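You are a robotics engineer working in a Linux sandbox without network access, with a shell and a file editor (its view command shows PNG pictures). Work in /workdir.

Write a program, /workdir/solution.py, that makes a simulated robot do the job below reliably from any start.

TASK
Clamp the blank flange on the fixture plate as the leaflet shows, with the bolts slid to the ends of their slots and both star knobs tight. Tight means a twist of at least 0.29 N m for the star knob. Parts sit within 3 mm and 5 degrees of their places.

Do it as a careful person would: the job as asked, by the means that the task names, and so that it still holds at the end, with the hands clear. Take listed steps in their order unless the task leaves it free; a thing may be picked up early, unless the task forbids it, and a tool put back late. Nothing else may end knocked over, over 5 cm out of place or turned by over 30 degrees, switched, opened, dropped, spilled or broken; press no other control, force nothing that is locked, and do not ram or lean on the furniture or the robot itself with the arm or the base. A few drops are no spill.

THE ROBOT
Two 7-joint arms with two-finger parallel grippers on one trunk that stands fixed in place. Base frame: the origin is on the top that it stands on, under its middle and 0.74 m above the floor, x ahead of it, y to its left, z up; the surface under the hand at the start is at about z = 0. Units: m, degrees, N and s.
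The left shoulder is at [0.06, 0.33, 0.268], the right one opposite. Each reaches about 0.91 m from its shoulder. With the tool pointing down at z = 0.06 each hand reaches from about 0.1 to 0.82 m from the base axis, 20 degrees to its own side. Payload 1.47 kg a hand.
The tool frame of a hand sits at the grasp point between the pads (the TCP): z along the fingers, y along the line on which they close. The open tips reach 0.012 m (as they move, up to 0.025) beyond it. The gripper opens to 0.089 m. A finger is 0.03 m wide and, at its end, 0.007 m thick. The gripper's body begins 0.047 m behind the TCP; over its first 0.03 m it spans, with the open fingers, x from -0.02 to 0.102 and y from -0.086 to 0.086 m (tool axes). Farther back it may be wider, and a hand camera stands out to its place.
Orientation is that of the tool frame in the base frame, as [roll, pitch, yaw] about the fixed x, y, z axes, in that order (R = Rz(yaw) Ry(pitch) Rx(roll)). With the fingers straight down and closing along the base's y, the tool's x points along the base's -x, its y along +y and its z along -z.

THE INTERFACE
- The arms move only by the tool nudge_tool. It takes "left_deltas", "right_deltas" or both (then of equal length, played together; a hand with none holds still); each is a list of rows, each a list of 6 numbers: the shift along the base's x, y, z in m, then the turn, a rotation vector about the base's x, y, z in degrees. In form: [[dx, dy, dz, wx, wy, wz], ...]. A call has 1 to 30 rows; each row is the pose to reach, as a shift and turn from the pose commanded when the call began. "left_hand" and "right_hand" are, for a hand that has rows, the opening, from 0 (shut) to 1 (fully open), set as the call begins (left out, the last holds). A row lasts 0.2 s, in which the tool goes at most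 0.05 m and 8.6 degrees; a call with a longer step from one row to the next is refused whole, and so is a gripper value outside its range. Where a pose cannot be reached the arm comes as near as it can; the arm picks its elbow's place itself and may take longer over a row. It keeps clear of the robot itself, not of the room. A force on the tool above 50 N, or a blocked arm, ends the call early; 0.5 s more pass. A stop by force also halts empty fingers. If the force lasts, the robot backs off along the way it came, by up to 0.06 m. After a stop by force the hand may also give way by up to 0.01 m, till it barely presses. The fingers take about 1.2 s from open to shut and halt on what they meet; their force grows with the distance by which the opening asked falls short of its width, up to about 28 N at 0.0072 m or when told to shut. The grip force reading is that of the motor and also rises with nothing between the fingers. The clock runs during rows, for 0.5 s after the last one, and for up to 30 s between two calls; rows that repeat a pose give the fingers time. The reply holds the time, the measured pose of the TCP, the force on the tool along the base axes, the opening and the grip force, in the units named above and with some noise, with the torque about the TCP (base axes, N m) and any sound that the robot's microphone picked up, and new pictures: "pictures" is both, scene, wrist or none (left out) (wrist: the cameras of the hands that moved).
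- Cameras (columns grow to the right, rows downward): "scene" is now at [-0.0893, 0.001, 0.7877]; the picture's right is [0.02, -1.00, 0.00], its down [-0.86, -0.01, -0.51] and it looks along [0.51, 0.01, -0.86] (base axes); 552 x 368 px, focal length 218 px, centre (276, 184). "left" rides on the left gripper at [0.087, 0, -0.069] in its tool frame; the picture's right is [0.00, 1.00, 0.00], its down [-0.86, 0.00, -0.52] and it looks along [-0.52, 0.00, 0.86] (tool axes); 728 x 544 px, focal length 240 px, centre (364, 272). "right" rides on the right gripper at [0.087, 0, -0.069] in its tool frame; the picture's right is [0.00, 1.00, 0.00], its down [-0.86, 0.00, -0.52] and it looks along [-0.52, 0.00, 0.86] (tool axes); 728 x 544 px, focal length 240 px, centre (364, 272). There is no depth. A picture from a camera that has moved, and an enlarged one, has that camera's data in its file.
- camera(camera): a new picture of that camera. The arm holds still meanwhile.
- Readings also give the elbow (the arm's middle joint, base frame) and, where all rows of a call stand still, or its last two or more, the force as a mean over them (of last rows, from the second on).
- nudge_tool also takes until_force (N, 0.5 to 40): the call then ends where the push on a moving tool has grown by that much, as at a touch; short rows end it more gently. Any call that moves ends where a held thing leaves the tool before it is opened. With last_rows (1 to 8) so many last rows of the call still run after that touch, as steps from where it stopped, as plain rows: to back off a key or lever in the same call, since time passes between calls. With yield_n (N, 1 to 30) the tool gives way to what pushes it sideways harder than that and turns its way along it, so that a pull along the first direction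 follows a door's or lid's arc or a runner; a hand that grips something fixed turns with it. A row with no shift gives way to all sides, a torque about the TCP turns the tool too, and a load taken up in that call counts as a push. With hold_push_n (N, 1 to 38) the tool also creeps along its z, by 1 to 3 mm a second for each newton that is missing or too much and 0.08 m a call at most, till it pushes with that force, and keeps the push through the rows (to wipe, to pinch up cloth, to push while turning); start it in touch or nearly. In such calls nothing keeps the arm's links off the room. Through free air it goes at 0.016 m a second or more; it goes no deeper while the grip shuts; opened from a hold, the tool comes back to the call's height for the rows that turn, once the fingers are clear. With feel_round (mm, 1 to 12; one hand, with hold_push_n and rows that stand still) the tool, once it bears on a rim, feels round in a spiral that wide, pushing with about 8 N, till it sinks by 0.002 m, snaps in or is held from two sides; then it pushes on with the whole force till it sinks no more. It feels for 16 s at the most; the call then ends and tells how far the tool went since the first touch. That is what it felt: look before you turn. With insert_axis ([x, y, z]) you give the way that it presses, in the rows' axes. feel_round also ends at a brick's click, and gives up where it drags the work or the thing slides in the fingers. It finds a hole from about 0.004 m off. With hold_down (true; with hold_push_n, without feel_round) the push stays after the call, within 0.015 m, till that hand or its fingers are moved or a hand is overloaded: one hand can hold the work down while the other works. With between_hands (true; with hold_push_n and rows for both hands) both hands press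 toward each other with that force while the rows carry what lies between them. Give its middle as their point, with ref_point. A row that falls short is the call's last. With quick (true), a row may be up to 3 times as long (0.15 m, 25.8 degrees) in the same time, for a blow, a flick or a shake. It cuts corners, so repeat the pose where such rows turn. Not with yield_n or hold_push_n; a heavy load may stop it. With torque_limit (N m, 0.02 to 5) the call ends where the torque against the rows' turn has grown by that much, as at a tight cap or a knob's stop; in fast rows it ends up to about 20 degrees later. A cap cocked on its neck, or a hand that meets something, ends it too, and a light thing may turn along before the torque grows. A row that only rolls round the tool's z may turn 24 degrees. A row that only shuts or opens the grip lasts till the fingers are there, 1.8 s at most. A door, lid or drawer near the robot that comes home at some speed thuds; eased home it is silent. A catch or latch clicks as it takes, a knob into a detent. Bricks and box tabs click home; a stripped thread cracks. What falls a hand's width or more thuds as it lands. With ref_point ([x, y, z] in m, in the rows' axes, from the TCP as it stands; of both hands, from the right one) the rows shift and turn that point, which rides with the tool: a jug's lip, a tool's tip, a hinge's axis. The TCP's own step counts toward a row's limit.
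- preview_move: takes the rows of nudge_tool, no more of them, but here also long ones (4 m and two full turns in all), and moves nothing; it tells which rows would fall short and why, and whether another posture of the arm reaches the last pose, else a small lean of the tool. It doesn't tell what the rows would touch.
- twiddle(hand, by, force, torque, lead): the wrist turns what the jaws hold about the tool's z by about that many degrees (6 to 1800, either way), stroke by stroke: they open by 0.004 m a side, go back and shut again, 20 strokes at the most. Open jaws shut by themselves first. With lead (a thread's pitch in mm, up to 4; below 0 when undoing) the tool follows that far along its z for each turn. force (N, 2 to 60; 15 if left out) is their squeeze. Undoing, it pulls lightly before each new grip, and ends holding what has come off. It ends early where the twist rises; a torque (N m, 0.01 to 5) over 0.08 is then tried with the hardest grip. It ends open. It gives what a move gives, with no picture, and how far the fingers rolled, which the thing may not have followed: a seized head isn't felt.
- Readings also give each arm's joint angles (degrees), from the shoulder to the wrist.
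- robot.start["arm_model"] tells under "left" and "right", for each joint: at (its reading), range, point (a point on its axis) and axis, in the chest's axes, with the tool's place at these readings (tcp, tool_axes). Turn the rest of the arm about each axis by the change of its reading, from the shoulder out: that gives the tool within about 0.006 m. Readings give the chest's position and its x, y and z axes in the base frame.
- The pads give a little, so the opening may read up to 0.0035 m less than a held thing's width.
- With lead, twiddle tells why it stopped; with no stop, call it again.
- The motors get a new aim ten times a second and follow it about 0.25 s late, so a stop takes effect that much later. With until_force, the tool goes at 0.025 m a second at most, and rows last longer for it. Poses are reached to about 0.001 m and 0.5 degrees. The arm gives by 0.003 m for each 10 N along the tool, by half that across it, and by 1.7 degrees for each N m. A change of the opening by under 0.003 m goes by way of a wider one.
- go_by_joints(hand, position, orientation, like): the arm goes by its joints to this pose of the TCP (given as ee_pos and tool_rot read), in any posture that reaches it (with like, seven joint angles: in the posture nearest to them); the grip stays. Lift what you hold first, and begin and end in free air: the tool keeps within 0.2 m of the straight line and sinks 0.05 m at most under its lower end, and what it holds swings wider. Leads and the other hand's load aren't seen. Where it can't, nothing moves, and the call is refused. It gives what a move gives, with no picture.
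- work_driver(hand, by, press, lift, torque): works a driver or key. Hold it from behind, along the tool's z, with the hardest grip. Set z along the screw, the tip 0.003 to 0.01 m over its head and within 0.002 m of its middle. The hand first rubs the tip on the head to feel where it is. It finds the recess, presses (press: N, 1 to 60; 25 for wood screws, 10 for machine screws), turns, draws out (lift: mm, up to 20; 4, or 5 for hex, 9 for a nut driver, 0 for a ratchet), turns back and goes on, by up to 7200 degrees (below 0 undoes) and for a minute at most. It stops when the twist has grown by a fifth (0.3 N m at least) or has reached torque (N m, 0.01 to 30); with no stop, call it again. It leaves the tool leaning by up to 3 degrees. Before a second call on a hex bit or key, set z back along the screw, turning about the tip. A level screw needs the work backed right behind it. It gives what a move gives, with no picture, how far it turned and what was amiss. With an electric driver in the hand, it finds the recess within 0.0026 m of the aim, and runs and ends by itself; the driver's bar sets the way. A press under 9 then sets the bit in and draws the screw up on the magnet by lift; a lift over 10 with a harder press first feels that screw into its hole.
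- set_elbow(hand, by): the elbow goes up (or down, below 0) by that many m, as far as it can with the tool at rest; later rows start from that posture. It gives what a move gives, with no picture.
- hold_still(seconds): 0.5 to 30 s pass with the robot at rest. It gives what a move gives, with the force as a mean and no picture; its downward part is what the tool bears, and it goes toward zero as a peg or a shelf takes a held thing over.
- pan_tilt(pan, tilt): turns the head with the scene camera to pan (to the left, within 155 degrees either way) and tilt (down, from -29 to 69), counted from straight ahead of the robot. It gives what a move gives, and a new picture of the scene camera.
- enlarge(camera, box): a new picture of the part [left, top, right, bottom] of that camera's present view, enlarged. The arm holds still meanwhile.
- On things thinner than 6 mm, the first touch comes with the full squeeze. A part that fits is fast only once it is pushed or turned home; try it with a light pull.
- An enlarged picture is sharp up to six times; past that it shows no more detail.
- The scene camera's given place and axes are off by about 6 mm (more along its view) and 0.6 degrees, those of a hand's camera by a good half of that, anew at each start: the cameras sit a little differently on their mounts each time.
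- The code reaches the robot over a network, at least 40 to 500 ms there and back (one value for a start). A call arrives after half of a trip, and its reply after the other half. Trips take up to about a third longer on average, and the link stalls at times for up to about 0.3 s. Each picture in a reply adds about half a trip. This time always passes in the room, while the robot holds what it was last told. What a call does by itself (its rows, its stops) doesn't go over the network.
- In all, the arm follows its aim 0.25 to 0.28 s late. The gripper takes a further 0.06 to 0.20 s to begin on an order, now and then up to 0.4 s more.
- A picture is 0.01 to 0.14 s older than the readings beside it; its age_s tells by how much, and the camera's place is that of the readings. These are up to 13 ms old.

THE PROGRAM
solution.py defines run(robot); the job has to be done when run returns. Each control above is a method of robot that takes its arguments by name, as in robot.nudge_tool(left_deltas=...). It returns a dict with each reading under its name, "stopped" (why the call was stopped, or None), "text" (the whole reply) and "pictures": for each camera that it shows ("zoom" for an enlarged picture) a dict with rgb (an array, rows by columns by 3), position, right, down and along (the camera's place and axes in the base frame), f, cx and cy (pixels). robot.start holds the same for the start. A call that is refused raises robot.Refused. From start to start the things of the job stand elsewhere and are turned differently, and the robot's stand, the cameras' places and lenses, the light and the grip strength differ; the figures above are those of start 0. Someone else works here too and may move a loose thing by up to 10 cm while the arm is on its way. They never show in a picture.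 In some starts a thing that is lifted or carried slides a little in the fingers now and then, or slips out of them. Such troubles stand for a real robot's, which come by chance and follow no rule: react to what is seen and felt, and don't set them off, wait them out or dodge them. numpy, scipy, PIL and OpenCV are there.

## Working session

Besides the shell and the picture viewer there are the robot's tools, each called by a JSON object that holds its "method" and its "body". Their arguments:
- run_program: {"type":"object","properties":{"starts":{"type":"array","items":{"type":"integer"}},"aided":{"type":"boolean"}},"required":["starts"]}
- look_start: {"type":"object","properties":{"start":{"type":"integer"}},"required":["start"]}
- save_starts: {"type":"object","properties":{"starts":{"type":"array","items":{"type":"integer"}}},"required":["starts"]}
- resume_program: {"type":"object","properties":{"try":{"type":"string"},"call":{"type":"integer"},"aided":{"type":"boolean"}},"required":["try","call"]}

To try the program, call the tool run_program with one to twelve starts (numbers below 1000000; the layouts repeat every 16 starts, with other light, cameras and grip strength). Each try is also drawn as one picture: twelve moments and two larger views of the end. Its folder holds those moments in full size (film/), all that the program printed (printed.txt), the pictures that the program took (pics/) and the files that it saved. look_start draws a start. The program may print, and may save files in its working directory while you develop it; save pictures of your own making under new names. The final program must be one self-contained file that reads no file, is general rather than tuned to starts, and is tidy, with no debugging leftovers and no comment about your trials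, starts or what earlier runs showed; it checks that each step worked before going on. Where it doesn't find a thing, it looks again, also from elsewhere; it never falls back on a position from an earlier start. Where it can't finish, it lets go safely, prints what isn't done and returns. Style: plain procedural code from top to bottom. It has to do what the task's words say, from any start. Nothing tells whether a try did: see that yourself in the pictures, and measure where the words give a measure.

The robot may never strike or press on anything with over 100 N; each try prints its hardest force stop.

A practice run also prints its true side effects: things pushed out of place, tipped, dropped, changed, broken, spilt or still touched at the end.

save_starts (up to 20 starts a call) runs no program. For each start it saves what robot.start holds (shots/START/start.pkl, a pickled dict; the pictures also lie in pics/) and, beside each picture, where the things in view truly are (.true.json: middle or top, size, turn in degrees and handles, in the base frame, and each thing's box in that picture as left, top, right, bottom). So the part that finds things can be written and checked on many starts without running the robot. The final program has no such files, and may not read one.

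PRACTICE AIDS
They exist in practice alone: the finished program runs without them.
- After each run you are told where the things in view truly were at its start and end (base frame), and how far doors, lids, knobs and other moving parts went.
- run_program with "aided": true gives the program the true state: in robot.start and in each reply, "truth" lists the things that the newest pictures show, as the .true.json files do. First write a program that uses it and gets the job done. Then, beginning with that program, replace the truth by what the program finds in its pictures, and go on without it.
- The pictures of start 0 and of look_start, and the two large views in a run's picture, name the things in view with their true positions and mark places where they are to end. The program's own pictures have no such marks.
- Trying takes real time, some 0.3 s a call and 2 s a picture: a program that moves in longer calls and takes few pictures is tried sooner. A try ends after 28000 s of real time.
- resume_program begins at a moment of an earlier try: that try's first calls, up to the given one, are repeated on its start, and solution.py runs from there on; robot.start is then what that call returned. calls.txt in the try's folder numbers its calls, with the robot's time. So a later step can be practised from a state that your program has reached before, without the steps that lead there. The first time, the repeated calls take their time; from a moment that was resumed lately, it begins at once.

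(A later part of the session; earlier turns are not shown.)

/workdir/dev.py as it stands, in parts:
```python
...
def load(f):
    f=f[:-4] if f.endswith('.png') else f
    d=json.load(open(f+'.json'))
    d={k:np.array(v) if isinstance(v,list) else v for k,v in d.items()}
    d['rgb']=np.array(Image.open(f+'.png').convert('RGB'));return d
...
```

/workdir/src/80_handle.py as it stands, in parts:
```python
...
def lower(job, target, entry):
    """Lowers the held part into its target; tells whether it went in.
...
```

View /workdir/runs/041_start6000/film.png

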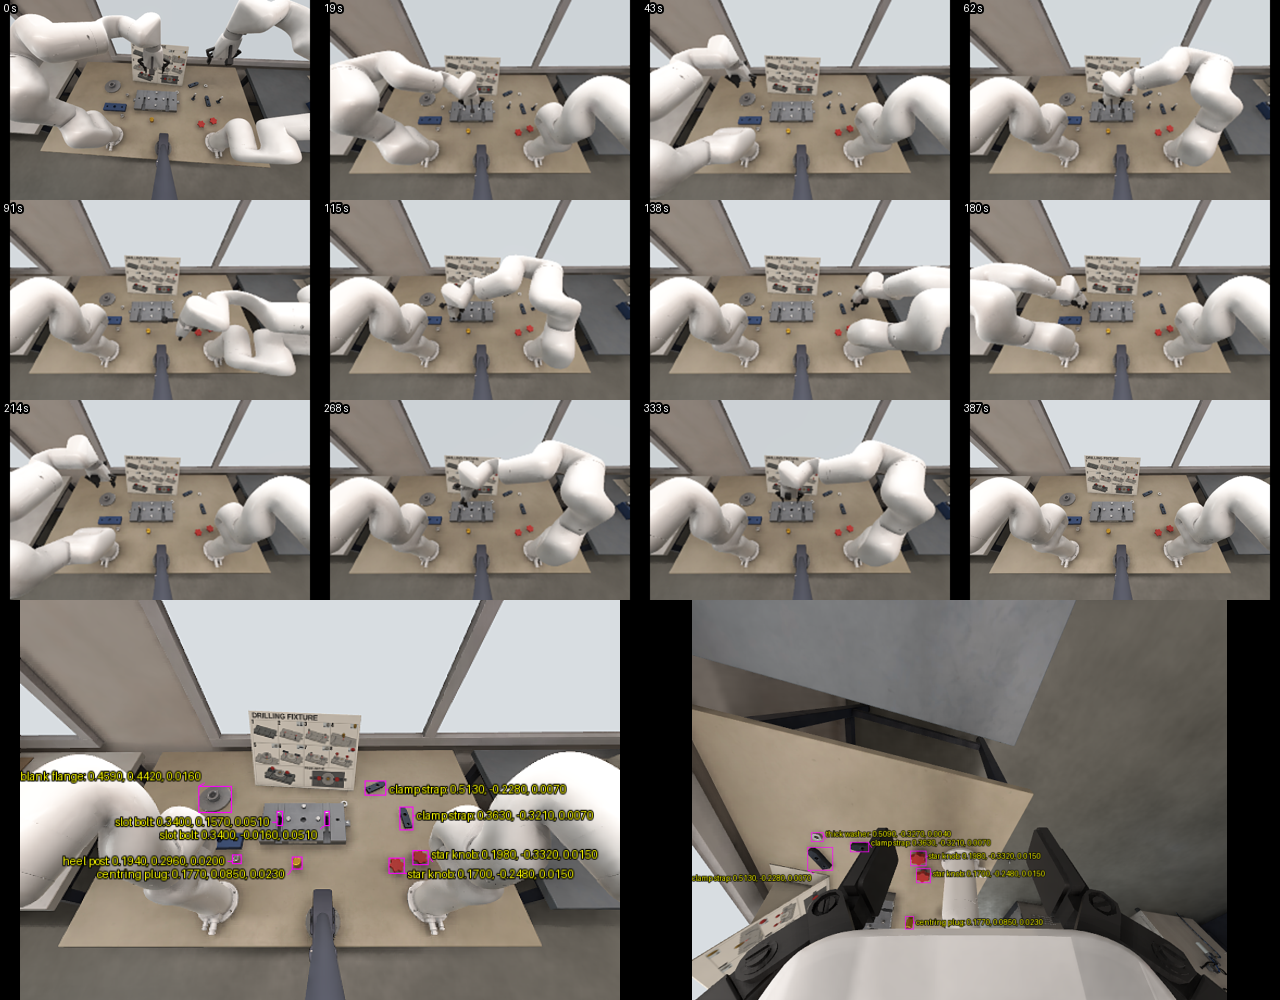

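```bash
cd /workdir && cat t70.py; sed -n 105,125p runs/041_start6000/calls.txt | cut -c1-260; ls runs/041_start6000/pics | head -80; wc -l src/*
```

```text
import pickle, numpy as np,re,glob,sys
np.set_printoptions(precision=4, suppress=True, linewidth=220)
for d in sorted(glob.glob(sys.argv[1])):
    L=pickle.load(open(d+'/log.pkl','rb'));T=open(d+'/debug.txt').read()
    T=T[T.index('===== knob'):]
    for n in map(int,re.findall(r'\[(\d+)\] lower True',T)):
        print(d,[l for l in T.split('\n') if 'measure_hold' in l and n-8<int(re.match(r'\[(\d+)',l)[1])<n][-1:])
        for i in range(n,n+int(sys.argv[2])):
            name,kw,r=L[i]
            if name!='nudge_tool': print('  ',i,name);continue
            h='left' if 'left_deltas' in kw else 'right'
            print('  ',i,round(r['time']-L[i-1][2].get('time',0),1),np.round(kw[h+'_deltas'][-1],4)[[2,5]],[k for k,v in kw.items() if 'deltas' not in k],r[h+'_ee_pos'],r[h+'_contact_force'],r[h+'_moment'][2],r[h+'_gripper_width'],(r['stopped'] or '')[:18])
105 176.8 s enlarge
106 178.6 s nudge_tool
107 180.4 s nudge_tool
108 181.7 s nudge_tool
109 183.0 s nudge_tool
110 185.0 s nudge_tool
111 185.1 s enlarge
112 186.6 s go_by_joints
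113 187.6 s go_by_joints
114 189.7 s nudge_tool
115 191.3 s go_by_joints
116 191.5 s enlarge
117 194.8 s go_by_joints
118 194.9 s enlarge
119 197.1 s go_by_joints
120 197.2 s enlarge
121 201.1 s go_by_joints
122 201.3 s camera
123 203.1 s go_by_joints
124 203.2 s camera
125 205.2 s go_by_joints
000_left.json
000_left.png
000_right.json
000_right.png
000_scene.json
000_scene.png
007_scene.json
007_scene.png
011_left.json
011_left.png
013_left.json
013_left.png
016_left.json
016_left.png
018_left.json
018_left.png
021_left.json
021_left.png
023_left.json
023_left.png
025_left.json
025_left.png
028_left.json
028_left.png
030_left.json
030_left.png
032_left.json
032_left.png
040_right.json
040_right.png
043_right.json
043_right.png
045_right.json
045_right.png
048_right.json
048_right.png
050_right.json
050_right.png
053_right.json
053_right.png
055_right.json
055_right.png
057_right.json
057_right.png
060_right.json
060_right.png
062_right.json
062_right.png
067_zoom.json
067_zoom.png
074_zoom.json
074_zoom.png
079_zoom.json
079_zoom.png
092_zoom.json
092_zoom.png
097_zoom.json
097_zoom.png
104_zoom.json
104_zoom.png
108_zoom.json
108_zoom.png
120_zoom.json
120_zoom.png
127_zoom.json
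127_zoom.png
134_zoom.json
134_zoom.png
140_zoom.json
140_zoom.png
142_zoom.json
142_zoom.png
144_zoom.json
144_zoom.png
146_left.json
146_left.png
149_left.json
149_left.png
151_left.json
151_left.png
   62 src/10_geom.py
  186 src/20_model.py
  208 src/30_vision.py
  169 src/35_find.py
   57 src/40_kin.py
  289 src/50_motion.py
  192 src/60_survey.py
  127 src/70_plan.py
  245 src/80_handle.py
  266 src/85_steps.py
   23 src/90_run.py
 1824 total
```

```bash
cd /workdir && cat src/50_motion.py
```

```text
# ---------------------------------------------------------------- moving

HANDS = ('left', 'right')
INWARD = {'left': -1, 'right': 1}
FULLY_OPEN = 0.089
CLEAR_HEIGHT = 0.095
SNAG = 16


class Stuck(Exception):
    """The job can't go on."""


class Trouble(Stuck):
    """A step that did not work, and may be tried again."""


def lost(part):
    """Marks a part for a new search, and gives the trouble to raise."""
    part['lost'] = True
    return Trouble(f'the {part["name"]} is not where it was')


def other_hand(hand):
    return HANDS[1 - HANDS.index(hand)]


def call(job, control, **arguments):
    reply = getattr(job['robot'], control)(**arguments)
    job['now'].update(reply)
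    return reply


def reading(job, hand, name):
    return np.array(job['now'][f'{hand}_{name}'], float)


def tool_pose(job, hand):
    pose = frame(reading(job, hand, 'ee_pos'))
    pose[:3, :3] = Rotation.from_euler('xyz', reading(job, hand, 'tool_rot'), degrees=True).as_matrix()
    return pose


def opening_of(job, hand):
    return float(reading(job, hand, 'gripper_width'))


def row_to(job, hand, pose):
    here = tool_pose(job, hand)
    return np.r_[pose[:3, 3] - here[:3, 3], turn_of(pose @ inverse(here))]


def nudge(job, hand, row, rows=1, **options):
    """Plays a shift and turn in equal rows; tells whether the call ran to its end."""
    deltas = [(np.array(row, float) * (k + 1) / rows).tolist() for k in range(rows)]
    return call(job, 'nudge_tool', **{f'{hand}_deltas': deltas}, **options)['stopped'] is None


def glide(job, hand, pose, step=0.02, **options):
    """Moves the tool in a straight line."""
    row = row_to(job, hand, pose)
    rows = max(np.linalg.norm(row[:3]) / step, np.linalg.norm(row[3:]) / 6)
    return nudge(job, hand, row, int(np.clip(np.ceil(rows), 1, 30)), **options)


def set_fingers(job, hand, opening):
    for _ in range(3):
        if nudge(job, hand, np.zeros(6), **{f'{hand}_hand': min(1.0, opening / FULLY_OPEN)}):
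            return


def swing(job, hand, pose, angles):
    """Moves the arm evenly by its joints; tells whether it got there.

    A wide arc is cut in two, since the robot would take another way that stays nearer to the straight line."""
    here, halfway = tool_pose(job, hand), (reading(job, hand, 'joint angles') + angles) / 2
    midway = arm_chain(job['arms'][hand], halfway)[2]
    if np.allclose(pose, here, atol=0.0004):
        return True
    if np.linalg.norm((midway - (here + pose) / 2)[:3, 3]) > 0.13:
        return swing(job, hand, midway, halfway) and swing(job, hand, pose, angles)
    orientation = Rotation.from_matrix(pose[:3, :3]).as_euler('xyz', degrees=True).tolist()
    try:
        call(job, 'go_by_joints', hand=hand, position=pose[:3, 3].tolist(), orientation=orientation, like=angles.tolist())
    except job['robot'].Refused:
        return False
    check_hold(job)
    return np.linalg.norm(row_to(job, hand, pose)[:3]) < 4 * MM


def around(job, hand, radius, heading, height, yaw=0.0, pitch=0.0):
    """A tool pose by its distance and heading (inward from ahead) from the arm's own axis."""
    axis = frame(job['arms'][hand]['shoulder'] * [1, 1, 0], (0, 0, heading * INWARD[hand]))
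    return axis @ pointing_down((radius, 0, height), yaw) @ frame(turn=(0, pitch, 0))


def bearing(job, hand, point):
    """A point's distance and heading from an arm's own axis."""
    out = point[:2] - job['arms'][hand]['shoulder'][:2]
    return np.linalg.norm(out), np.degrees(np.arctan2(out[1], out[0])) * INWARD[hand]


def obstacles(things):
    """Points all over some things."""
    return np.concatenate([apply(thing['pose'], MODELS[thing['name']]['skin'][:, :3]) for thing in things])


def clearance(body, pose, cloud):
    """How far a hull stays from the points of a cloud, up to 0.03 m."""
    corners = apply(pose, body['corners'])
    near = cloud[((cloud > corners.min(0) - 0.03) & (cloud < corners.max(0) + 0.03)).all(1)]
    return gaps(body, apply(inverse(pose), near)).min(initial=0.03)


def lowest(body, pose):
    return apply(pose, body['corners'])[:, 2].min()


def apart(body, pose, other):
    """How far any corner of a hull lies apart in two poses."""
    return np.linalg.norm(apply(pose - other, body['corners']), axis=1).max()


def carried(job, hand):
    """The hulls that ride with a tool, each with its pose in the tool frame."""
    bodies = [(gripper_shape(round(opening_of(job, hand) / MM)), np.eye(4))]
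    if job['held'] is not None and job['held']['hand'] == hand:
        bodies.append((MODELS[job['held']['part']['name']], inverse(job['held']['grip'])))
    return bodies


def underside(job, hand, pose):
    """The height of the lowest thing that rides with a tool at a pose."""
    return min(lowest(body, pose @ grasp) for body, grasp in carried(job, hand))


def surroundings(job):
    """Points all over everything but the held part."""
    return obstacles(others(job, job['held'] and job['held']['part']))


def arm_clearance(job, elbow, wrist, tool):
    """How far the forearm and the wrist stay from the leaflet, the only tall thing."""
    links = np.r_[np.linspace(elbow, wrist, 10), np.linspace(wrist, apply(tool, (0, 0, -0.2)), 4)]
    return min([gaps(MODELS['leaflet'], apply(inverse(thing['pose']), links)).min() - 0.06
                for thing in job['things'] if thing['name'] == 'leaflet'], default=1.0)


def room_for(job, hand, elbow, wrist, tool, cloud):
    """How far an arm and what rides with its tool stay from the table and from all things."""
    return min(arm_clearance(job, elbow, wrist, tool), underside(job, hand, tool),
               *(clearance(body, tool @ grasp, cloud) for body, grasp in carried(job, hand)))


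def way_is_clear(job, hand, postures):
    """Whether the arm passes everything when its joints go evenly from one posture to the next; near the ends it may be tight."""
    angles = np.concatenate([np.linspace(a, b, 3 + int(abs((b - a) * [1, 1, 1, 1, 0.5, 0.5, 0.2]).max() / 1.5))
                             for a, b in zip(postures, postures[1:])])
    (elbows, wrists, tools), cloud = arm_chain(job['arms'][hand], angles), surroundings(job)

    def room(i, rise=0.0):
        return room_for(job, hand, elbows[i], wrists[i], shifted(tools[i], UP * rise), cloud)

    end_rooms = np.array([min(room(i), max(0.005, min(room(i, rise) for rise in (0.02, 0.04, 0.06)))) for i in (0, -1)])
    for i, tool in enumerate(tools):
        aside = np.linalg.norm(tools[[0, -1], :2, 3] - tool[:2, 3], axis=1)
        too_low = underside(job, hand, tool) < CLEAR_HEIGHT - 0.01 and aside.min() > 0.05
        if too_low or room(i) < min(0.018, *(end_rooms - 0.002 + 0.15 * aside)):
            return False
    return True


def raised(job, hand, pose, height):
    """The pose drawn back and up till all that rides with the tool is at that height, and kept within reach."""
    back = UP - pose[:3, 2]
    pose = shifted(pose, back / back[2] * max(height - underside(job, hand, pose), 0))
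    out = (pose[:3, 3] - job['arms'][hand]['shoulder']) * [1, 1, 0]
    nearer = [shifted(pose, unit(out) * shift * np.sign(0.4 - np.linalg.norm(out))) for shift in np.arange(0, 0.2, 0.02)]
    return next((option for option in nearer if posture(job['arms'][hand], option) is not None), pose)


def draw_up(job, hand, rise):
    """Raises the tool, backward and away from the arm's base or wherever it has more room; tells whether it went freely."""
    tool, bodies, cloud = tool_pose(job, hand), carried(job, hand), np.r_[surroundings(job), job['keep_off']]
    out = (tool[:3, 3] - job['arms'][hand]['shoulder']) * [1, 1, 0]
    usual = (UP - 0.6 * tool[:3, 2] * [1, 1, 0]) * rise + unit(out) * max(0.0, 0.115 - np.linalg.norm(out))

    def worth(shift):
        rooms = [min(0.01 * share, *(clearance(body, shifted(tool, shift * share) @ grasp, cloud) for body, grasp in bodies))
                 for share in (0.25, 0.5, 1)]
        return sum(rooms) - 0.1 * np.linalg.norm(shift - usual)

    best = max(usual + level_shifts(0.024, 0.024, 0.008), key=worth)
    return glide(job, hand, shifted(tool, best), step=0.005, until_force=SNAG)


def ways(job, hand, pose):
    """Lists of poses that may lead to a pose: straight, then ever higher, then away from the mast or near the arm's axis."""
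    yield [pose]
    here, axis = tool_pose(job, hand), frame(job['arms'][hand]['shoulder'])
    levels = [(height, raised(job, hand, here, height), raised(job, hand, pose, height))
              for height in (CLEAR_HEIGHT, 0.125, 0.16, 0.22, 0.3)]
    for _, up, over in levels:
        yield from ([up, pose], [over, pose], [up, over, pose])
    outward = axis @ frame(turn=UP * -40 * INWARD[hand]) @ inverse(axis)
    headings = [min(bearing(job, hand, end[:3, 3])[1], 65) for end in (here, pose)]
    for height, up, over in levels:
        for radius in (0.36, 0.26):
            yield [up, *(raised(job, hand, around(job, hand, radius, heading, 0), height) for heading in headings), over, pose]
        yield [up, outward @ up, outward @ over, over, pose]


def travel(job, hand, pose, margin=0.012):
    """Takes the tool through free air to a pose that has this much room; tells whether it got there."""
    angles = posture(job['arms'][hand], pose)
    if angles is None or room_for(job, hand, *arm_chain(job['arms'][hand], angles), surroundings(job)) < margin:
        return False
    if other_hand(hand) not in job['parked']:
        park(job, other_hand(hand))
    job['parked'].discard(hand)
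    return follow_a_way(job, hand, pose)


def clear_ways(job, hand, pose):
    """The ways to a pose that pass everything, each as its poses with their joint angles."""
    for way in ways(job, hand, pose):
        postures = [reading(job, hand, 'joint angles')] + [posture(job['arms'][hand], point) for point in way]
        if all(angles is not None for angles in postures) and way_is_clear(job, hand, postures):
            yield zip(way, postures[1:])


def has_bumped(job, hand):
    """Whether the last move has run into something; a load only pulls the tool down."""
    push = np.maximum(reading(job, hand, 'contact_force'), (-np.inf, -np.inf, 0))
    return job['now']['stopped'] is not None or np.linalg.norm(push) > 5


def follow_a_way(job, hand, pose):
    """Tries the clear ways in turn; seeks new ones where one breaks off midway, and from higher up where none starts.

    Where the tool meets something unseen, it backs off and gives up."""
    for _ in range(12):
        before = tool_pose(job, hand)
        for way in clear_ways(job, hand, pose):
            if all(swing(job, hand, point, angles) for point, angles in way):
                return True
            moved = not np.allclose(before, tool_pose(job, hand), atol=0.002)
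            if moved and has_bumped(job, hand):
                glide(job, hand, shifted(tool_pose(job, hand), UP * 0.05))
                check_hold(job)
                return False
            if moved:
                break
        else:
            if underside(job, hand, before) > 0.26:
                return False
            draw_up(job, hand, 0.05)
            check_hold(job)
    return False


def ready_fingers(job, hand, opening):
    """Sets the fingers for a new task, high enough to touch nothing by it."""
    if opening > opening_of(job, hand) + 0.002:
        follow_a_way(job, hand, raised(job, hand, tool_pose(job, hand), 0.115))
    set_fingers(job, hand, opening)


def check_hold(job):
    """Notices when the held part has left the fingers."""
    held = job['held']
    if held is None:
        return
    if 'left the tool' in str(job['now'].get('stopped')) or opening_of(job, held['hand']) < held['width'] - 0.005:
        held['part']['pose'], job['held'] = held_pose(job), None
        raise lost(held['part'])


def held_pose(job):
    return tool_pose(job, job['held']['hand']) @ inverse(job['held']['grip'])


def park(job, hand):
    """Takes an arm out of the way, to its own side."""
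    if not follow_a_way(job, hand, around(job, hand, 0.4, -75, 0.33)):
        raise Trouble(f'the {hand} arm finds no way to its side')
    job['parked'].add(hand)
```

```bash
cd /workdir && cat src/85_steps.py src/90_run.py
```

```text
# ---------------------------------------------------------------- the steps of the leaflet

# In the leaflet's order and in mm: a seat's distance to either side of the plate's middle, its
# height, and how far the part is lowered after it first meets anything.
SEATS = dict(bolt=(87, 12, 22), post=(128, 22, 12), plug=(0, 20, 14), flange=(0, 44, 22),
             strap=(95.5, 54, 36), washer=(87, 68, 22), knob=(87, 76, 4.2))
STEPS = [(name, side) for name, (aside, _, _) in SEATS.items() for side in ((1, -1) if aside else (1,))]
SIDE_NAMES = {1: ' on the left', -1: ' on the right'}
POCKET = np.array([-0.068, 0, 0])
GIVE = np.array([0.15, 0.15, 0.3]) * MM
THREAD_START = 0.0098
LEAD = 0.00175
SNUG, TIGHT = 0.12, 0.46

# How far from its seat a part may be (mm along the plate's axes, and degrees) when it has entered
# it, as a bolt anywhere in its slot or a knob anywhere on its thread; and when it is home.
ENTERED = dict(bolt=(75, 4, 4, 15), strap=(10, 3, 3, 18), washer=(4, 4, 4, 15), knob=(5, 5, 12, 15))
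HOME = dict(ENTERED, bolt=(2, 4, 4, 15), strap=(2.5, 3, 3, 4))


def seat_of(job, name, side):
    aside, height, _ = SEATS[name]
    return job['plate']['pose'] @ frame((0, aside * side * MM, height * MM), UP * -90 * side)


def mouth_of(job, name, side):
    """Where a part comes to rest when it is lowered: a bolt before its slot, a knob on top of its thread."""
    mouth = seat_of(job, name, side)
    if name in ('washer', 'knob'):
        mouth[:2, 3] += 0.75 * (job['seated']['bolt', side]['pose'] - mouth)[:2, 3]
    return shifted(mouth, dict(bolt=job['plate']['pose'][:3, :3] @ POCKET, knob=UP * THREAD_START).get(name, 0 * UP))


def is_within(job, part, side, limits):
    """Whether a part is as near to its seat as the limits for its kind allow."""
    seat = seat_of(job, part['name'], side)
    angle = np.linalg.norm(turn_of(part['pose'] @ inverse(seat))) if part['name'] == 'strap' else lean_of(part['pose'])
    offsets = abs((part['pose'] - seat)[:3, 3] @ job['plate']['pose'][:3, :3]) / MM
    return (np.r_[offsets, angle] < limits.get(part['name'], (3, 3, 3, 15))).all()


def suits_step(job, name, hand, pose):
    """Whether a tool pose will do at a seat: to push a bolt squarely, to hold all of a washer, to turn a knob."""
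    if name == 'bolt':
        return abs(pose[:3, 1] @ job['plate']['pose'][:3, 0]) > 0.95
    if name == 'washer':
        return lean_of(pose) > 165
    if name == 'knob':
        angles = posture(job['arms'][hand], pose)
        return lean_of(pose) > 179 and angles is not None and angles[6] * job['arms'][hand]['signs'][6] < 20
    return True


def loose_parts(job, names):
    return [thing for thing in others(job, *job['seated'].values()) if thing['name'] in names]


def plan_step(job, name, side):
    """The best plan to bring a loose part of a kind to its seat, or else to a better place, or to clear the way to it."""
    parts, targets = loose_parts(job, [name]), alike(name, mouth_of(job, name, side))
    suits = functools.partial(suits_step, job, name)
    plan = cheapest(choose_grip(job, part, targets, SEATS[name][2] * MM, suits) for part in parts)
    if plan['cost'] > 9:
        plan = cheapest([plan, *(plan_relay(job, part) for part in parts if plan['cost'] == np.inf or not part.get('relayed'))])

    def distance(other):
        return min(np.linalg.norm(middle_of(other) - middle_of(part)) for part in parts)

    for other in sorted(loose_parts(job, SEATS), key=distance):
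        if plan['cost'] == np.inf and 0 < distance(other) < 0.14 and not other.get('relayed'):
            plan = plan_relay(job, other)
    if plan['cost'] == np.inf:
        job['refused'].clear()
        for part in parts:
            part['lost'] = True
        raise Trouble(f'there is no way to grip the {name}')
    return plan


def slide_home(job, seat):
    """Slides the held bolt along its slot till it meets the end, giving way to the slot's walls."""
    hand, along = job['held']['hand'], job['plate']['pose'][:3, 0]
    off = (seat - held_pose(job))[:3, 3] * [1, 1, 0]
    left = off @ along
    push_to(job, shifted(held_pose(job), off - along * left))
    for _ in range(8):
        force = reading(job, hand, 'contact_force')
        give = (force - along * (force @ along)) * GIVE
        nudge(job, hand, np.r_[along * min(left + 0.005, 0.026) + give, 0, 0, 0], 8, until_force=8)
        check_hold(job)
        before, left = left, (seat - held_pose(job))[:3, 3] @ along
        if left < 0.002 and before - left < min(before + 0.005, 0.026) - 0.002:
            return
    raise Trouble('the bolt does not slide to the end of its slot')


def square_up(job, side):
    """Swings the held strap about its post till it has pushed the bolt to the slot's end, and then back to straight."""
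    post = frame(seat_of(job, 'post', side)[:3, 3])
    for beyond in (3 * side, 0):
        turn = wrap(yaw_of(seat_of(job, 'strap', side)) + beyond - yaw_of(held_pose(job)))
        push_to(job, post @ frame(turn=UP * turn) @ inverse(post) @ held_pose(job), force=6)


def wound(job, hand):
    """How far the wrist is turned clockwise from the middle of its range."""
    return reading(job, hand, 'joint angles')[6] * job['arms'][hand]['signs'][6]


def start_thread(job):
    """Turns the held knob onto its bolt, about its own axis, and tries with a light pull whether the thread has caught."""
    hand = job['held']['hand']
    turn, axis = min(150 - wound(job, hand), 240), (held_pose(job) - tool_pose(job, hand))[:3, 3]
    nudge(job, hand, [0, 0, -LEAD * turn / 360, 0, 0, -turn], 30, torque_limit=SNUG, ref_point=axis.tolist())
    check_hold(job)
    down = tool_pose(job, hand)
    loose = nudge(job, hand, [0, 0, 0.008, 0, 0, 0], 16, until_force=3)
    check_hold(job)
    glide(job, hand, shifted(down, UP * 0.03 * loose))
    if loose:
        raise Trouble('the knob does not catch its thread')


def grip_anew(job, place):
    """Lets go of the knob, winds the wrist back, and grips the knob by its middle, with its foot at a place."""
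    held, job['held'] = job['held'], None
    hand, (_, _, grip) = held['hand'], grips('knob')[0]
    set_fingers(job, hand, 0.062)
    glide(job, hand, pointing_down(place + UP * grip[2, 3], yaw_of(tool_pose(job, hand))))
    turn = (wound(job, hand) + 130) // 60 * 60
    nudge(job, hand, [0, 0, 0, 0, 0, turn], 1 + int(abs(turn) / 22))
    set_fingers(job, hand, 0)
    job['held'] = dict(held, grip=grip)
    check_hold(job)


def screw_tight(job, seat):
    """Turns the held knob down its bolt, stroke by stroke, and then tight."""
    hand, left = job['held']['hand'], np.clip((held_pose(job) - seat)[2, 3], 0, THREAD_START)
    snug = left < 0.003
    if not snug:
        start_thread(job)
        left -= LEAD / 2
    for _ in range(16):
        grip_anew(job, seat[:3, 3] + UP * left)
        if not snug:
            turn, before = 125 - wound(job, hand), wound(job, hand)
            snug = not nudge(job, hand, [0, 0, -LEAD * turn / 360, 0, 0, -turn], int(np.ceil(turn / 20)), torque_limit=SNUG)
            left = max(left - LEAD * (wound(job, hand) - before) / 360, 0)
            check_hold(job)
        twists = [0, 0]
        while snug and wound(job, hand) < 150:
            nudge(job, hand, [0, 0, 0, 0, 0, -5])
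            twists.append(abs(reading(job, hand, 'moment')[2]))
            if min(twists[-2:]) > TIGHT - 0.03 and np.mean(twists[-2:]) > TIGHT:
                return
            snug = len(twists) < 8 or np.mean(twists[-3:]) > SNUG / 2
    raise Trouble('the knob does not get tight')


def check_seat(job, hand, part, side):
    """Makes sure that a part that was let go sits in its seat, and sees whether it has dragged the bolt."""
    name, seat = part['name'], seat_of(job, part['name'], side)
    part['pose'] = frame((*part['pose'][:2, 3], seat[2, 3]), UP * yaw_of(part['pose']))
    middle, half_width = middle_of(part), MODELS[name]['radius'] + 0.025
    views = [hand_view(job, hand, middle, half_width)]
    if measure_on_plate(job, part, views) < SHOWS or not is_within(job, part, side, HOME):
        views = look_at(job, middle, half_width, 2, middle[2] + 0.09)
        if measure_on_plate(job, part, views) < SHOWS:
            raise lost(part)
    if name in ('strap', 'washer'):
        measure_on_plate(job, job['seated']['bolt', side], views)
    if not is_within(job, part, side, HOME):
        raise Trouble(f'the {name} is not quite in its place')


def bring(job, plan):
    """Takes a part from where it rests and lowers it into its seat, or sets it down on a better place."""
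    part, target = plan['part'], plan['target']
    take(job, plan)
    lift(job)
    if not (set_down(job, target) if plan.get('relay') else lower(job, target, plan['entry'])):
        job['refused'].append((plan['hand'], target @ plan['grip']))
        raise Trouble(f'the {part["name"]} does not go into its place')


def take_in_place(job, part, side):
    """Grips a part that has entered its seat; gives the plan."""
    target = frame(seat_of(job, part['name'], side)[:3, 3], UP * yaw_of(part['pose']))
    plan = choose_grip(job, part, [target], 0, functools.partial(suits_step, job, part['name']))
    if plan['cost'] == np.inf:
        raise Stuck(f'there is no way to grip the {part["name"]} again')
    take(job, plan)
    return plan


def free_hands(job):
    """Lets go of a held part that has entered a seat; sets any other down."""
    if job['held'] is None:
        return
    if any(is_within(job, dict(job['held']['part'], pose=held_pose(job)), side, ENTERED) for side in (1, -1)):
        let_go(job)
    else:
        put_away(job)


def recover(job, name, side):
    """Frees the hands after a trouble, and finds what is lost or still missing for a step."""
    free_hands(job)
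    for part in [thing for thing in job['things'] if thing.get('lost')]:
        find_again(job, part)
    look_everywhere(job, name, [seat_of(job, name, side), mouth_of(job, name, side)])
    if missing(job)[name]:
        raise Stuck(f'a {name} is not to be found')


def try_step(job, name, side):
    """One attempt at a step; gives the part if it is then in its seat."""
    recover(job, name, side)
    entered = [part for part in loose_parts(job, [name]) if is_within(job, part, side, ENTERED)]
    if entered and name not in ('bolt', 'strap', 'knob'):
        return entered[0]
    if entered:
        plan = take_in_place(job, entered[0], side)
    else:
        plan = plan_step(job, name, side)
        bring(job, plan)
    if plan.get('relay'):
        plan['part']['lost' if has_fallen(plan['part']) else 'relayed'] = True
        return None
    if name == 'bolt':
        slide_home(job, seat_of(job, name, side))
    if name == 'strap':
        square_up(job, side)
    if name == 'knob':
        screw_tight(job, seat_of(job, name, side))
    let_go(job)
    check_seat(job, plan['hand'], plan['part'], side)
    return plan['part']


def fit_part(job, name, side):
    """Does one step of the leaflet on one side."""
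    for _ in range(16):
        try:
            part = try_step(job, name, side)
            if part is not None:
                job['seated'][name, side] = part
                return
        except Trouble as trouble:
            print(f'{trouble}; trying again')
    raise Stuck(f'the {name} does not come into its place')


def stand_clear(job):
    """Sets down what is still held, and takes both arms to the sides."""
    for _ in range(3):
        try:
            free_hands(job)
            for hand in HANDS:
                park(job, hand)
            return
        except (Stuck, job['robot'].Refused) as trouble:
            print(f'while standing clear: {trouble}')


def run(robot):
    arms = {hand: arm_model(robot.start, hand) for hand in HANDS}
    columns = [dict(name='column', pose=frame(arm['shoulder'] * [1, 1, 0])) for arm in arms.values()]
    job = dict(robot=robot, now=dict(robot.start), arms=arms, things=[dict(name='mast', pose=frame()), *columns],
               mounts=dict.fromkeys(HANDS, MOUNT), tints={hand: {} for hand in HANDS}, held=None, parked=set(), refused=[],
               seated={}, keep_off=obstacles([dict(column, name='keep_off') for column in columns]))
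    try:
        clear_the_view(job)
        find_plate_and_leaflet(job)
        survey(job)
        for name, side in STEPS:
            fit_part(job, name, side)
        # The second strap may have settled the flange under the first, so the first knob is tried once more.
        del job['seated']['knob', 1]
        fit_part(job, 'knob', 1)
        print('The flange is clamped and both knobs are tight.')
    except Exception as reason:
        print(f'Stopped: {reason}.')
        undone = [name + SIDE_NAMES[side] * bool(SEATS[name][0]) for name, side in STEPS if (name, side) not in job['seated']]
        print('Not done:', ', '.join(undone))
    stand_clear(job)
```

```bash
cd /workdir && cat > t71.py <<'E'
import pickle, numpy as np,re,glob,sys
np.set_printoptions(precision=4, suppress=True, linewidth=220)
L=pickle.load(open('runs/041_start6000/log.pkl','rb'))
for i in range(108,116):
    name,kw,r=L[i]
    print(i,name,{k:(np.round(v,4).tolist() if k in('position','orientation') else '') for k,v in kw.items()},r.get('time'),r.get('left_ee_pos'),r.get('left_tool_rot'),r.get('left_gripper_width'),r.get('stopped'))
    print('   ',[l for l in r.get('text','').split('\n') if 'sound' in l.lower() or 'thud' in l.lower()])
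E
python3 t71.py; python3 t70.py 'runs/041_start60[01][1-9]' 8; python3 t70.py 'runs/041_start6010' 8
```

```text
108 nudge_tool {'left_deltas': '', 'until_force': ''} 181.7 [0.3691, 0.2954, 0.0427] [180.0, -0.2, -15.0] 0.0374 None
    []
109 nudge_tool {'left_deltas': '', 'left_hand': ''} 183.0 [0.3689, 0.2955, 0.0426] [180.0, -0.2, -15.0] 0.0238 None
    []
110 nudge_tool {'left_deltas': '', 'until_force': ''} 185.0 [0.3691, 0.2948, 0.0677] [180.0, -0.2, -15.0] 0.0238 None
    []
111 enlarge {'camera': '', 'box': ''} None None None None None
    []
112 go_by_joints {'hand': '', 'position': [0.3404, 0.1975, 0.1371], 'orientation': [180.0, 0.0783, -45.0282], 'like': ''} 186.6 [0.3403, 0.1977, 0.1377] [-179.7, -0.1, -44.9] 0.018 None
    []
113 go_by_joints {'hand': '', 'position': [0.3403, 0.1977, 0.1402], 'orientation': [-179.7, -0.1, -44.9], 'like': ''} 187.6 [0.3406, 0.1979, 0.1374] [-179.8, -0.1, -44.8] 0.0002 stopped (left hand): the held thing left the tool; the commanded pose is now the measured one
    []
114 nudge_tool {'left_deltas': '', 'left_hand': ''} 189.7 [0.3404, 0.1978, 0.1369] [-179.8, 0.0, -44.8] 0.0888 None
    ['heard: thud, thud']
115 go_by_joints {'hand': '', 'position': [0.34, 0.1981, 0.18], 'orientation': [180.0, 0.0, -85.1993], 'like': ''} 191.3 [0.3399, 0.198, 0.1801] [180.0, -0.2, -85.4] 0.0888 None
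    []
runs/041_start6001 ['[294] measure_hold change [ 0.1 -0.  -0. ] [-0.  -0.1 -0. ] err [-0.2 -0.4 -1. ] yaw -0.2 tilt 0.2/0']
   297 2.4 [-0.0102  0.    ] ['until_force'] [0.2903, 0.163, 0.1229] [-0.2, -0.2, 0.3] -0.01 0.045 stopped in row 9 (
   298 7.8 [  -0.0008 -174.    ] ['torque_limit', 'ref_point'] [0.2902, 0.1521, 0.1218] [-0.9, -0.2, -0.5] 0.04 0.045 
   299 1.7 [0.008 0.   ] ['until_force'] [0.2903, 0.152, 0.1223] [0.8, 0.4, -0.7] 0.0 0.045 stopped in row 5 (
   300 0.8 [-0.0005 -0.1   ] [] [0.2902, 0.152, 0.1219] [-0.1, -1.2, -1.3] -0.02 0.045 
   301 1.3 [0. 0.] ['right_hand'] [0.2902, 0.1521, 0.122] [0.6, 0.3, 0.6] 0.0 0.0619 
   302 0.8 [-0.0001  0.    ] [] [0.2904, 0.157, 0.1219] [0.1, 0.2, -0.3] 0.0 0.0619 
   303 2.8 [  0. 240.] [] [0.2905, 0.1572, 0.1224] [-0.4, 0.4, 0.4] 0.0 0.0619 
   304 1.9 [0. 0.] ['right_hand'] [0.2904, 0.157, 0.1222] [0.3, -0.4, 0.7] 0.01 0.0447 
runs/041_start6001 ['[393] measure_hold change [ 0.  0. -0.] [-0. -0.  0.] err [-0.1  1.3  0.3] yaw -0.2 tilt 0.3/0']
   396 2.3 [-0.0102 -0.    ] ['until_force'] [0.2902, -0.0108, 0.1234] [0.1, -0.3, -0.3] -0.02 0.0449 stopped in row 9 (
   397 7.4 [  -0.0009 -185.9   ] ['torque_limit', 'ref_point'] [0.2892, -0.0228, 0.1226] [-2.3, -0.8, -0.3] 0.02 0.0449 
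   398 1.8 [0.008 0.   ] ['until_force'] [0.2897, -0.0225, 0.1227] [-0.6, -0.5, -0.3] 0.02 0.0449 stopped in row 6 (
   399 0.8 [-0.0001  0.0021] [] [0.2892, -0.023, 0.1225] [-1.8, -0.6, -0.1] 0.06 0.0449 
   400 1.2 [0. 0.] ['right_hand'] [0.2896, -0.0225, 0.1229] [-0.5, 0.0, -0.3] -0.04 0.0619 
   401 0.8 [-0.0007 -0.0003] [] [0.2909, -0.0165, 0.1213] [-1.1, 0.3, 0.4] 0.02 0.0619 
   402 2.9 [  0. 240.] [] [0.2903, -0.0166, 0.1218] [0.0, 0.4, 0.1] -0.03 0.0619 
   403 1.9 [0. 0.] ['right_hand'] [0.2906, -0.0168, 0.1219] [-1.0, -0.4, -0.4] 0.02 0.0453 
runs/041_start6002 ['[342] measure_hold change [ 0.1 -0.  -0. ] [-0.   0.  -0.1] err [ 0.2  0.5 -0.3] yaw 0.4 tilt 0.2/0']
   345 2.2 [-0.0102  0.    ] ['until_force'] [0.3372, 0.26, 0.1229] [0.0, -0.3, 0.9] -0.01 0.0453 stopped in row 8 (
   346 7.0 [  -0.0006 -133.6   ] ['torque_limit', 'ref_point'] [0.3443, 0.2583, 0.1222] [-0.6, -2.7, 0.2] 0.05 0.0453 
   347 1.7 [0.008 0.   ] ['until_force'] [0.344, 0.2587, 0.1223] [0.0, -2.5, -1.3] 0.03 0.0453 stopped in row 6 (
   348 0.7 [-0.0001 -0.0018] [] [0.3439, 0.2584, 0.1221] [0.9, -3.3, -0.1] 0.09 0.0453 
   349 1.2 [0. 0.] ['left_hand'] [0.3444, 0.2585, 0.1224] [0.0, -1.0, 0.0] 0.0 0.0621 
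   350 0.8 [-0.0002  0.0002] [] [0.3403, 0.2574, 0.1224] [-0.4, -0.5, -0.7] -0.04 0.0621 
   351 2.8 [  0. 240.] [] [0.3407, 0.2578, 0.1217] [-0.9, -0.6, 0.2] 0.0 0.0621 
   352 1.8 [0. 0.] ['left_hand'] [0.3407, 0.2577, 0.1218] [-1.0, -0.1, -0.4] 0.03 0.0451 
runs/041_start6002 ['[466] measure_hold change [-0.  -0.  -0.1] [-0.  -0.1  0.1] err [-0.1  0.2  0.3] yaw -0.8 tilt 0.1/0']
   469 2.4 [-0.0102 -0.    ] ['until_force'] [0.3393, 0.0875, 0.1231] [0.2, -0.7, 0.7] -0.01 0.0444 stopped in row 9 (
   470 6.9 [  -0.0009 -183.6   ] ['torque_limit', 'ref_point'] [0.3394, 0.0785, 0.1225] [-0.1, 1.7, -1.0] 0.02 0.0444 
   471 1.6 [0.008 0.   ] ['until_force'] [0.3394, 0.0787, 0.1223] [0.0, 1.2, -0.8] 0.0 0.0444 stopped in row 5 (
   472 0.7 [ 0.0002 -0.0003] [] [0.3392, 0.078, 0.1226] [-0.2, 1.9, -2.0] 0.04 0.0444 
   473 1.2 [0. 0.] ['right_hand'] [0.3391, 0.0775, 0.1233] [0.6, -0.1, -0.5] 0.0 0.0616 
   474 0.8 [-0.0011 -0.    ] [] [0.3403, 0.0837, 0.1224] [0.1, -0.8, 0.6] 0.03 0.0616 
   475 2.8 [  0. 240.] [] [0.3402, 0.084, 0.1221] [0.2, 0.8, -0.2] 0.0 0.0616 
   476 1.8 [0. 0.] ['right_hand'] [0.3399, 0.0841, 0.1221] [-0.2, -0.6, 0.4] -0.01 0.0449 
runs/041_start6008 ['[316] measure_hold change [ 0.  -0.  -0.1] [-0.   0.1 -0.2] err [ 0.1  0.2 -0.3] yaw 0.2 tilt 0.2/0']
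   319 2.4 [-0.0102 -0.    ] ['until_force'] [0.3357, 0.2096, 0.1231] [-0.6, 0.2, 0.0] -0.02 0.0451 stopped in row 8 (
   320 6.8 [  -0.0007 -143.1   ] ['torque_limit', 'ref_point'] [0.3448, 0.2084, 0.1223] [-0.1, -0.4, 0.5] 0.05 0.0451 
   321 2.1 [0.008 0.   ] ['until_force'] [0.3449, 0.2083, 0.1225] [-0.3, 0.1, -1.0] 0.04 0.0451 stopped in row 6 (
   322 1.0 [-0.0002 -0.1002] [] [0.3448, 0.2084, 0.1224] [0.1, -0.7, -1.2] 0.02 0.0451 
   323 1.4 [0. 0.] ['left_hand'] [0.3449, 0.2083, 0.1224] [0.3, 0.5, -0.7] -0.02 0.0623 
   324 1.1 [-0.0002  0.0002] [] [0.3403, 0.2074, 0.1222] [-0.7, 0.3, -0.2] 0.0 0.0623 
   325 3.0 [  0. 240.] [] [0.3391, 0.2068, 0.1226] [0.4, -0.1, 0.5] 0.0 0.0623 
   326 2.2 [0. 0.] ['left_hand'] [0.339, 0.2068, 0.1224] [-0.4, -0.1, 0.0] 0.01 0.0449 
runs/041_start6008 ['[405] measure_hold change [ 0.1 -0.  -0. ] [-0.   0.1 -0.1] err [ 0.2  0.8 -0.4] yaw 0.4 tilt 0.2/0']
   408 2.1 [-0.0102  0.    ] ['until_force'] [0.3439, 0.0312, 0.1231] [-0.4, -0.6, 0.6] -0.02 0.0449 stopped in row 7 (
   409 7.4 [  -0.0008 -166.1   ] ['torque_limit', 'ref_point'] [0.3347, 0.0351, 0.1224] [-3.2, -0.7, 0.0] 0.03 0.0449 
   410 1.8 [0.008 0.   ] ['until_force'] [0.3348, 0.0347, 0.1227] [-0.7, -0.5, -1.5] -0.02 0.0449 stopped in row 5 (
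   411 1.0 [-0.0003 -0.1005] [] [0.3352, 0.035, 0.1224] [-1.5, -0.7, -2.6] -0.03 0.0449 
   412 1.5 [0. 0.] ['left_hand'] [0.3352, 0.0349, 0.1225] [-0.2, -0.3, -0.4] -0.01 0.0614 
   413 1.1 [-0.0003  0.0008] [] [0.3406, 0.0335, 0.1224] [-0.8, 1.1, 0.4] 0.0 0.0614 
   414 3.0 [  0. 240.] [] [0.3401, 0.034, 0.1228] [0.7, -0.7, 0.2] 0.0 0.0614 
   415 2.1 [0. 0.] ['left_hand'] [0.3404, 0.0337, 0.1226] [-0.5, -0.4, 1.1] -0.02 0.0461 
runs/041_start6014 ['[422] measure_hold change [0. 0. 0.] [ 0.  -0.1 -0. ] err [-0.5  0.   0.3] yaw 0.1 tilt 0.1/0']
   425 2.2 [-0.0102 -0.    ] ['until_force'] [0.3404, 0.153, 0.1234] [-1.3, -0.7, 0.4] 0.01 0.045 stopped in row 8 (
   426 6.6 [  -0.0009 -179.5   ] ['torque_limit', 'ref_point'] [0.3393, 0.1621, 0.1225] [-1.5, -2.3, 0.3] -0.02 0.045 
   427 1.4 [0.008 0.   ] ['until_force'] [0.3394, 0.1625, 0.1228] [-0.5, -0.3, -1.5] -0.02 0.045 stopped in row 4 (
   428 1.6 [-0.0003 -0.1003] [] [0.3394, 0.1623, 0.1225] [-0.2, -2.1, 0.7] 0.02 0.045 
   429 1.3 [0. 0.] ['right_hand'] [0.3388, 0.1631, 0.1217] [0.9, 0.3, 0.2] 0.0 0.0617 
   430 0.9 [ 0.0005 -0.001 ] [] [0.3397, 0.1569, 0.1214] [-0.3, 1.2, -0.3] 0.02 0.0617 
   431 2.9 [  0. 240.] [] [0.3401, 0.1573, 0.1217] [-0.5, 0.0, -0.8] 0.0 0.0617 
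   432 1.9 [0. 0.] ['right_hand'] [0.3401, 0.157, 0.1222] [-0.6, -0.3, -0.5] -0.04 0.0457 
runs/041_start6014 ['[504] measure_hold change [ 0.  -0.1  0. ] [ 0.   0.  -0.2] err [1.4 0.8 0.1] yaw 0.6 tilt 0.1/0']
   507 2.3 [-0.0102 -0.    ] ['until_force'] [0.3444, -0.015, 0.1211] [0.0, -1.3, 1.1] -0.04 0.0452 stopped in row 9 (
   508 7.1 [  -0.0006 -131.9   ] ['torque_limit', 'ref_point'] [0.3389, -0.0219, 0.1204] [-3.1, -0.2, 1.4] 0.07 0.0452 
   509 1.8 [0.008 0.   ] ['until_force'] [0.3381, -0.0217, 0.1207] [-0.3, 0.1, -0.9] 0.0 0.0452 stopped in row 6 (
   510 0.8 [-0.0003 -0.1003] [] [0.3386, -0.0217, 0.1205] [-1.6, -0.2, -0.4] 0.0 0.0452 
   511 1.3 [0. 0.] ['right_hand'] [0.3391, -0.0215, 0.1207] [-0.7, 0.0, 0.2] 0.01 0.0618 
   512 0.8 [0.0015 0.0003] [] [0.3412, -0.017, 0.1217] [-0.6, -0.1, -0.5] 0.01 0.0618 
   513 2.9 [  0. 240.] [] [0.3412, -0.017, 0.1217] [-0.4, -0.9, 0.6] 0.05 0.0618 
   514 1.9 [0. 0.] ['right_hand'] [0.341, -0.0171, 0.1219] [-0.1, 0.1, 1.0] -0.01 0.0448 
runs/041_start6010 ['[302] measure_hold change [ 0.1 -0.  -0. ] [-0.   0.1 -0.1] err [-0.3 -0.2 -0.1] yaw 0.2 tilt 0.1/1']
   305 2.4 [-0.0102  0.    ] ['until_force'] [0.3359, -0.1464, 0.1233] [-0.4, -0.7, 0.9] 0.0 0.0455 stopped in row 8 (
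   306 7.5 [  -0.0007 -146.    ] ['torque_limit', 'ref_point'] [0.3422, -0.1388, 0.1225] [-3.0, -0.6, -1.8] 0.03 0.0455 
   307 1.4 [0.008 0.   ] ['until_force'] [0.342, -0.1389, 0.1227] [-2.8, -1.1, -1.1] 0.0 0.0455 stopped in row 4 (
   308 0.9 [-0.0002 -0.1003] [] [0.3419, -0.139, 0.1225] [-1.6, -0.9, -0.1] -0.02 0.0455 
   309 2.0 [0. 0.] ['right_hand'] [0.3418, -0.1378, 0.1231] [0.4, -0.1, 0.0] 0.04 0.062 
   310 0.9 [-0.0009  0.0005] [] [0.3404, -0.144, 0.1218] [-0.3, 0.5, 0.8] -0.04 0.062 
   311 2.9 [  0. 240.] [] [0.3409, -0.1444, 0.1211] [-0.4, 0.2, -0.4] 0.03 0.062 
   312 2.2 [0. 0.] ['right_hand'] [0.3409, -0.1441, 0.1212] [-0.8, 0.4, 1.0] 0.03 0.0449 
runs/041_start6010 ['[400] measure_hold change [ 0.1 -0.1 -0. ] [0.  0.2 0.1] err [0.5 0.8 1. ] yaw -0.1 tilt 0.2/0']
   403 2.2 [-0.0102 -0.    ] ['until_force'] [0.3449, -0.3144, 0.1239] [-0.5, -0.4, 0.8] 0.0 0.0446 stopped in row 8 (
   404 7.5 [  -0.0009 -176.6   ] ['torque_limit', 'ref_point'] [0.3373, -0.3191, 0.1232] [-2.0, -3.8, 1.2] 0.06 0.0446 
   405 1.6 [0.008 0.   ] ['until_force'] [0.337, -0.3195, 0.1232] [0.0, 0.4, -0.8] 0.01 0.0446 stopped in row 5 (
   406 0.8 [ 0.  -0.2] [] [0.3374, -0.319, 0.1232] [-1.8, -1.8, 0.6] 0.03 0.0446 
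   407 1.3 [0. 0.] ['right_hand'] [0.3377, -0.3189, 0.1233] [-0.3, 0.6, 0.6] -0.02 0.0615 
   408 0.9 [-0.0011  0.0003] [] [0.3398, -0.3177, 0.1222] [-0.1, -0.7, -0.3] 0.01 0.0615 
   409 2.8 [  0. 240.] [] [0.3391, -0.3177, 0.1224] [0.5, -0.2, 0.0] 0.01 0.0615 
   410 2.0 [0. 0.] ['right_hand'] [0.3391, -0.3177, 0.1224] [-0.5, 0.3, -0.2] 0.02 0.0453 
```

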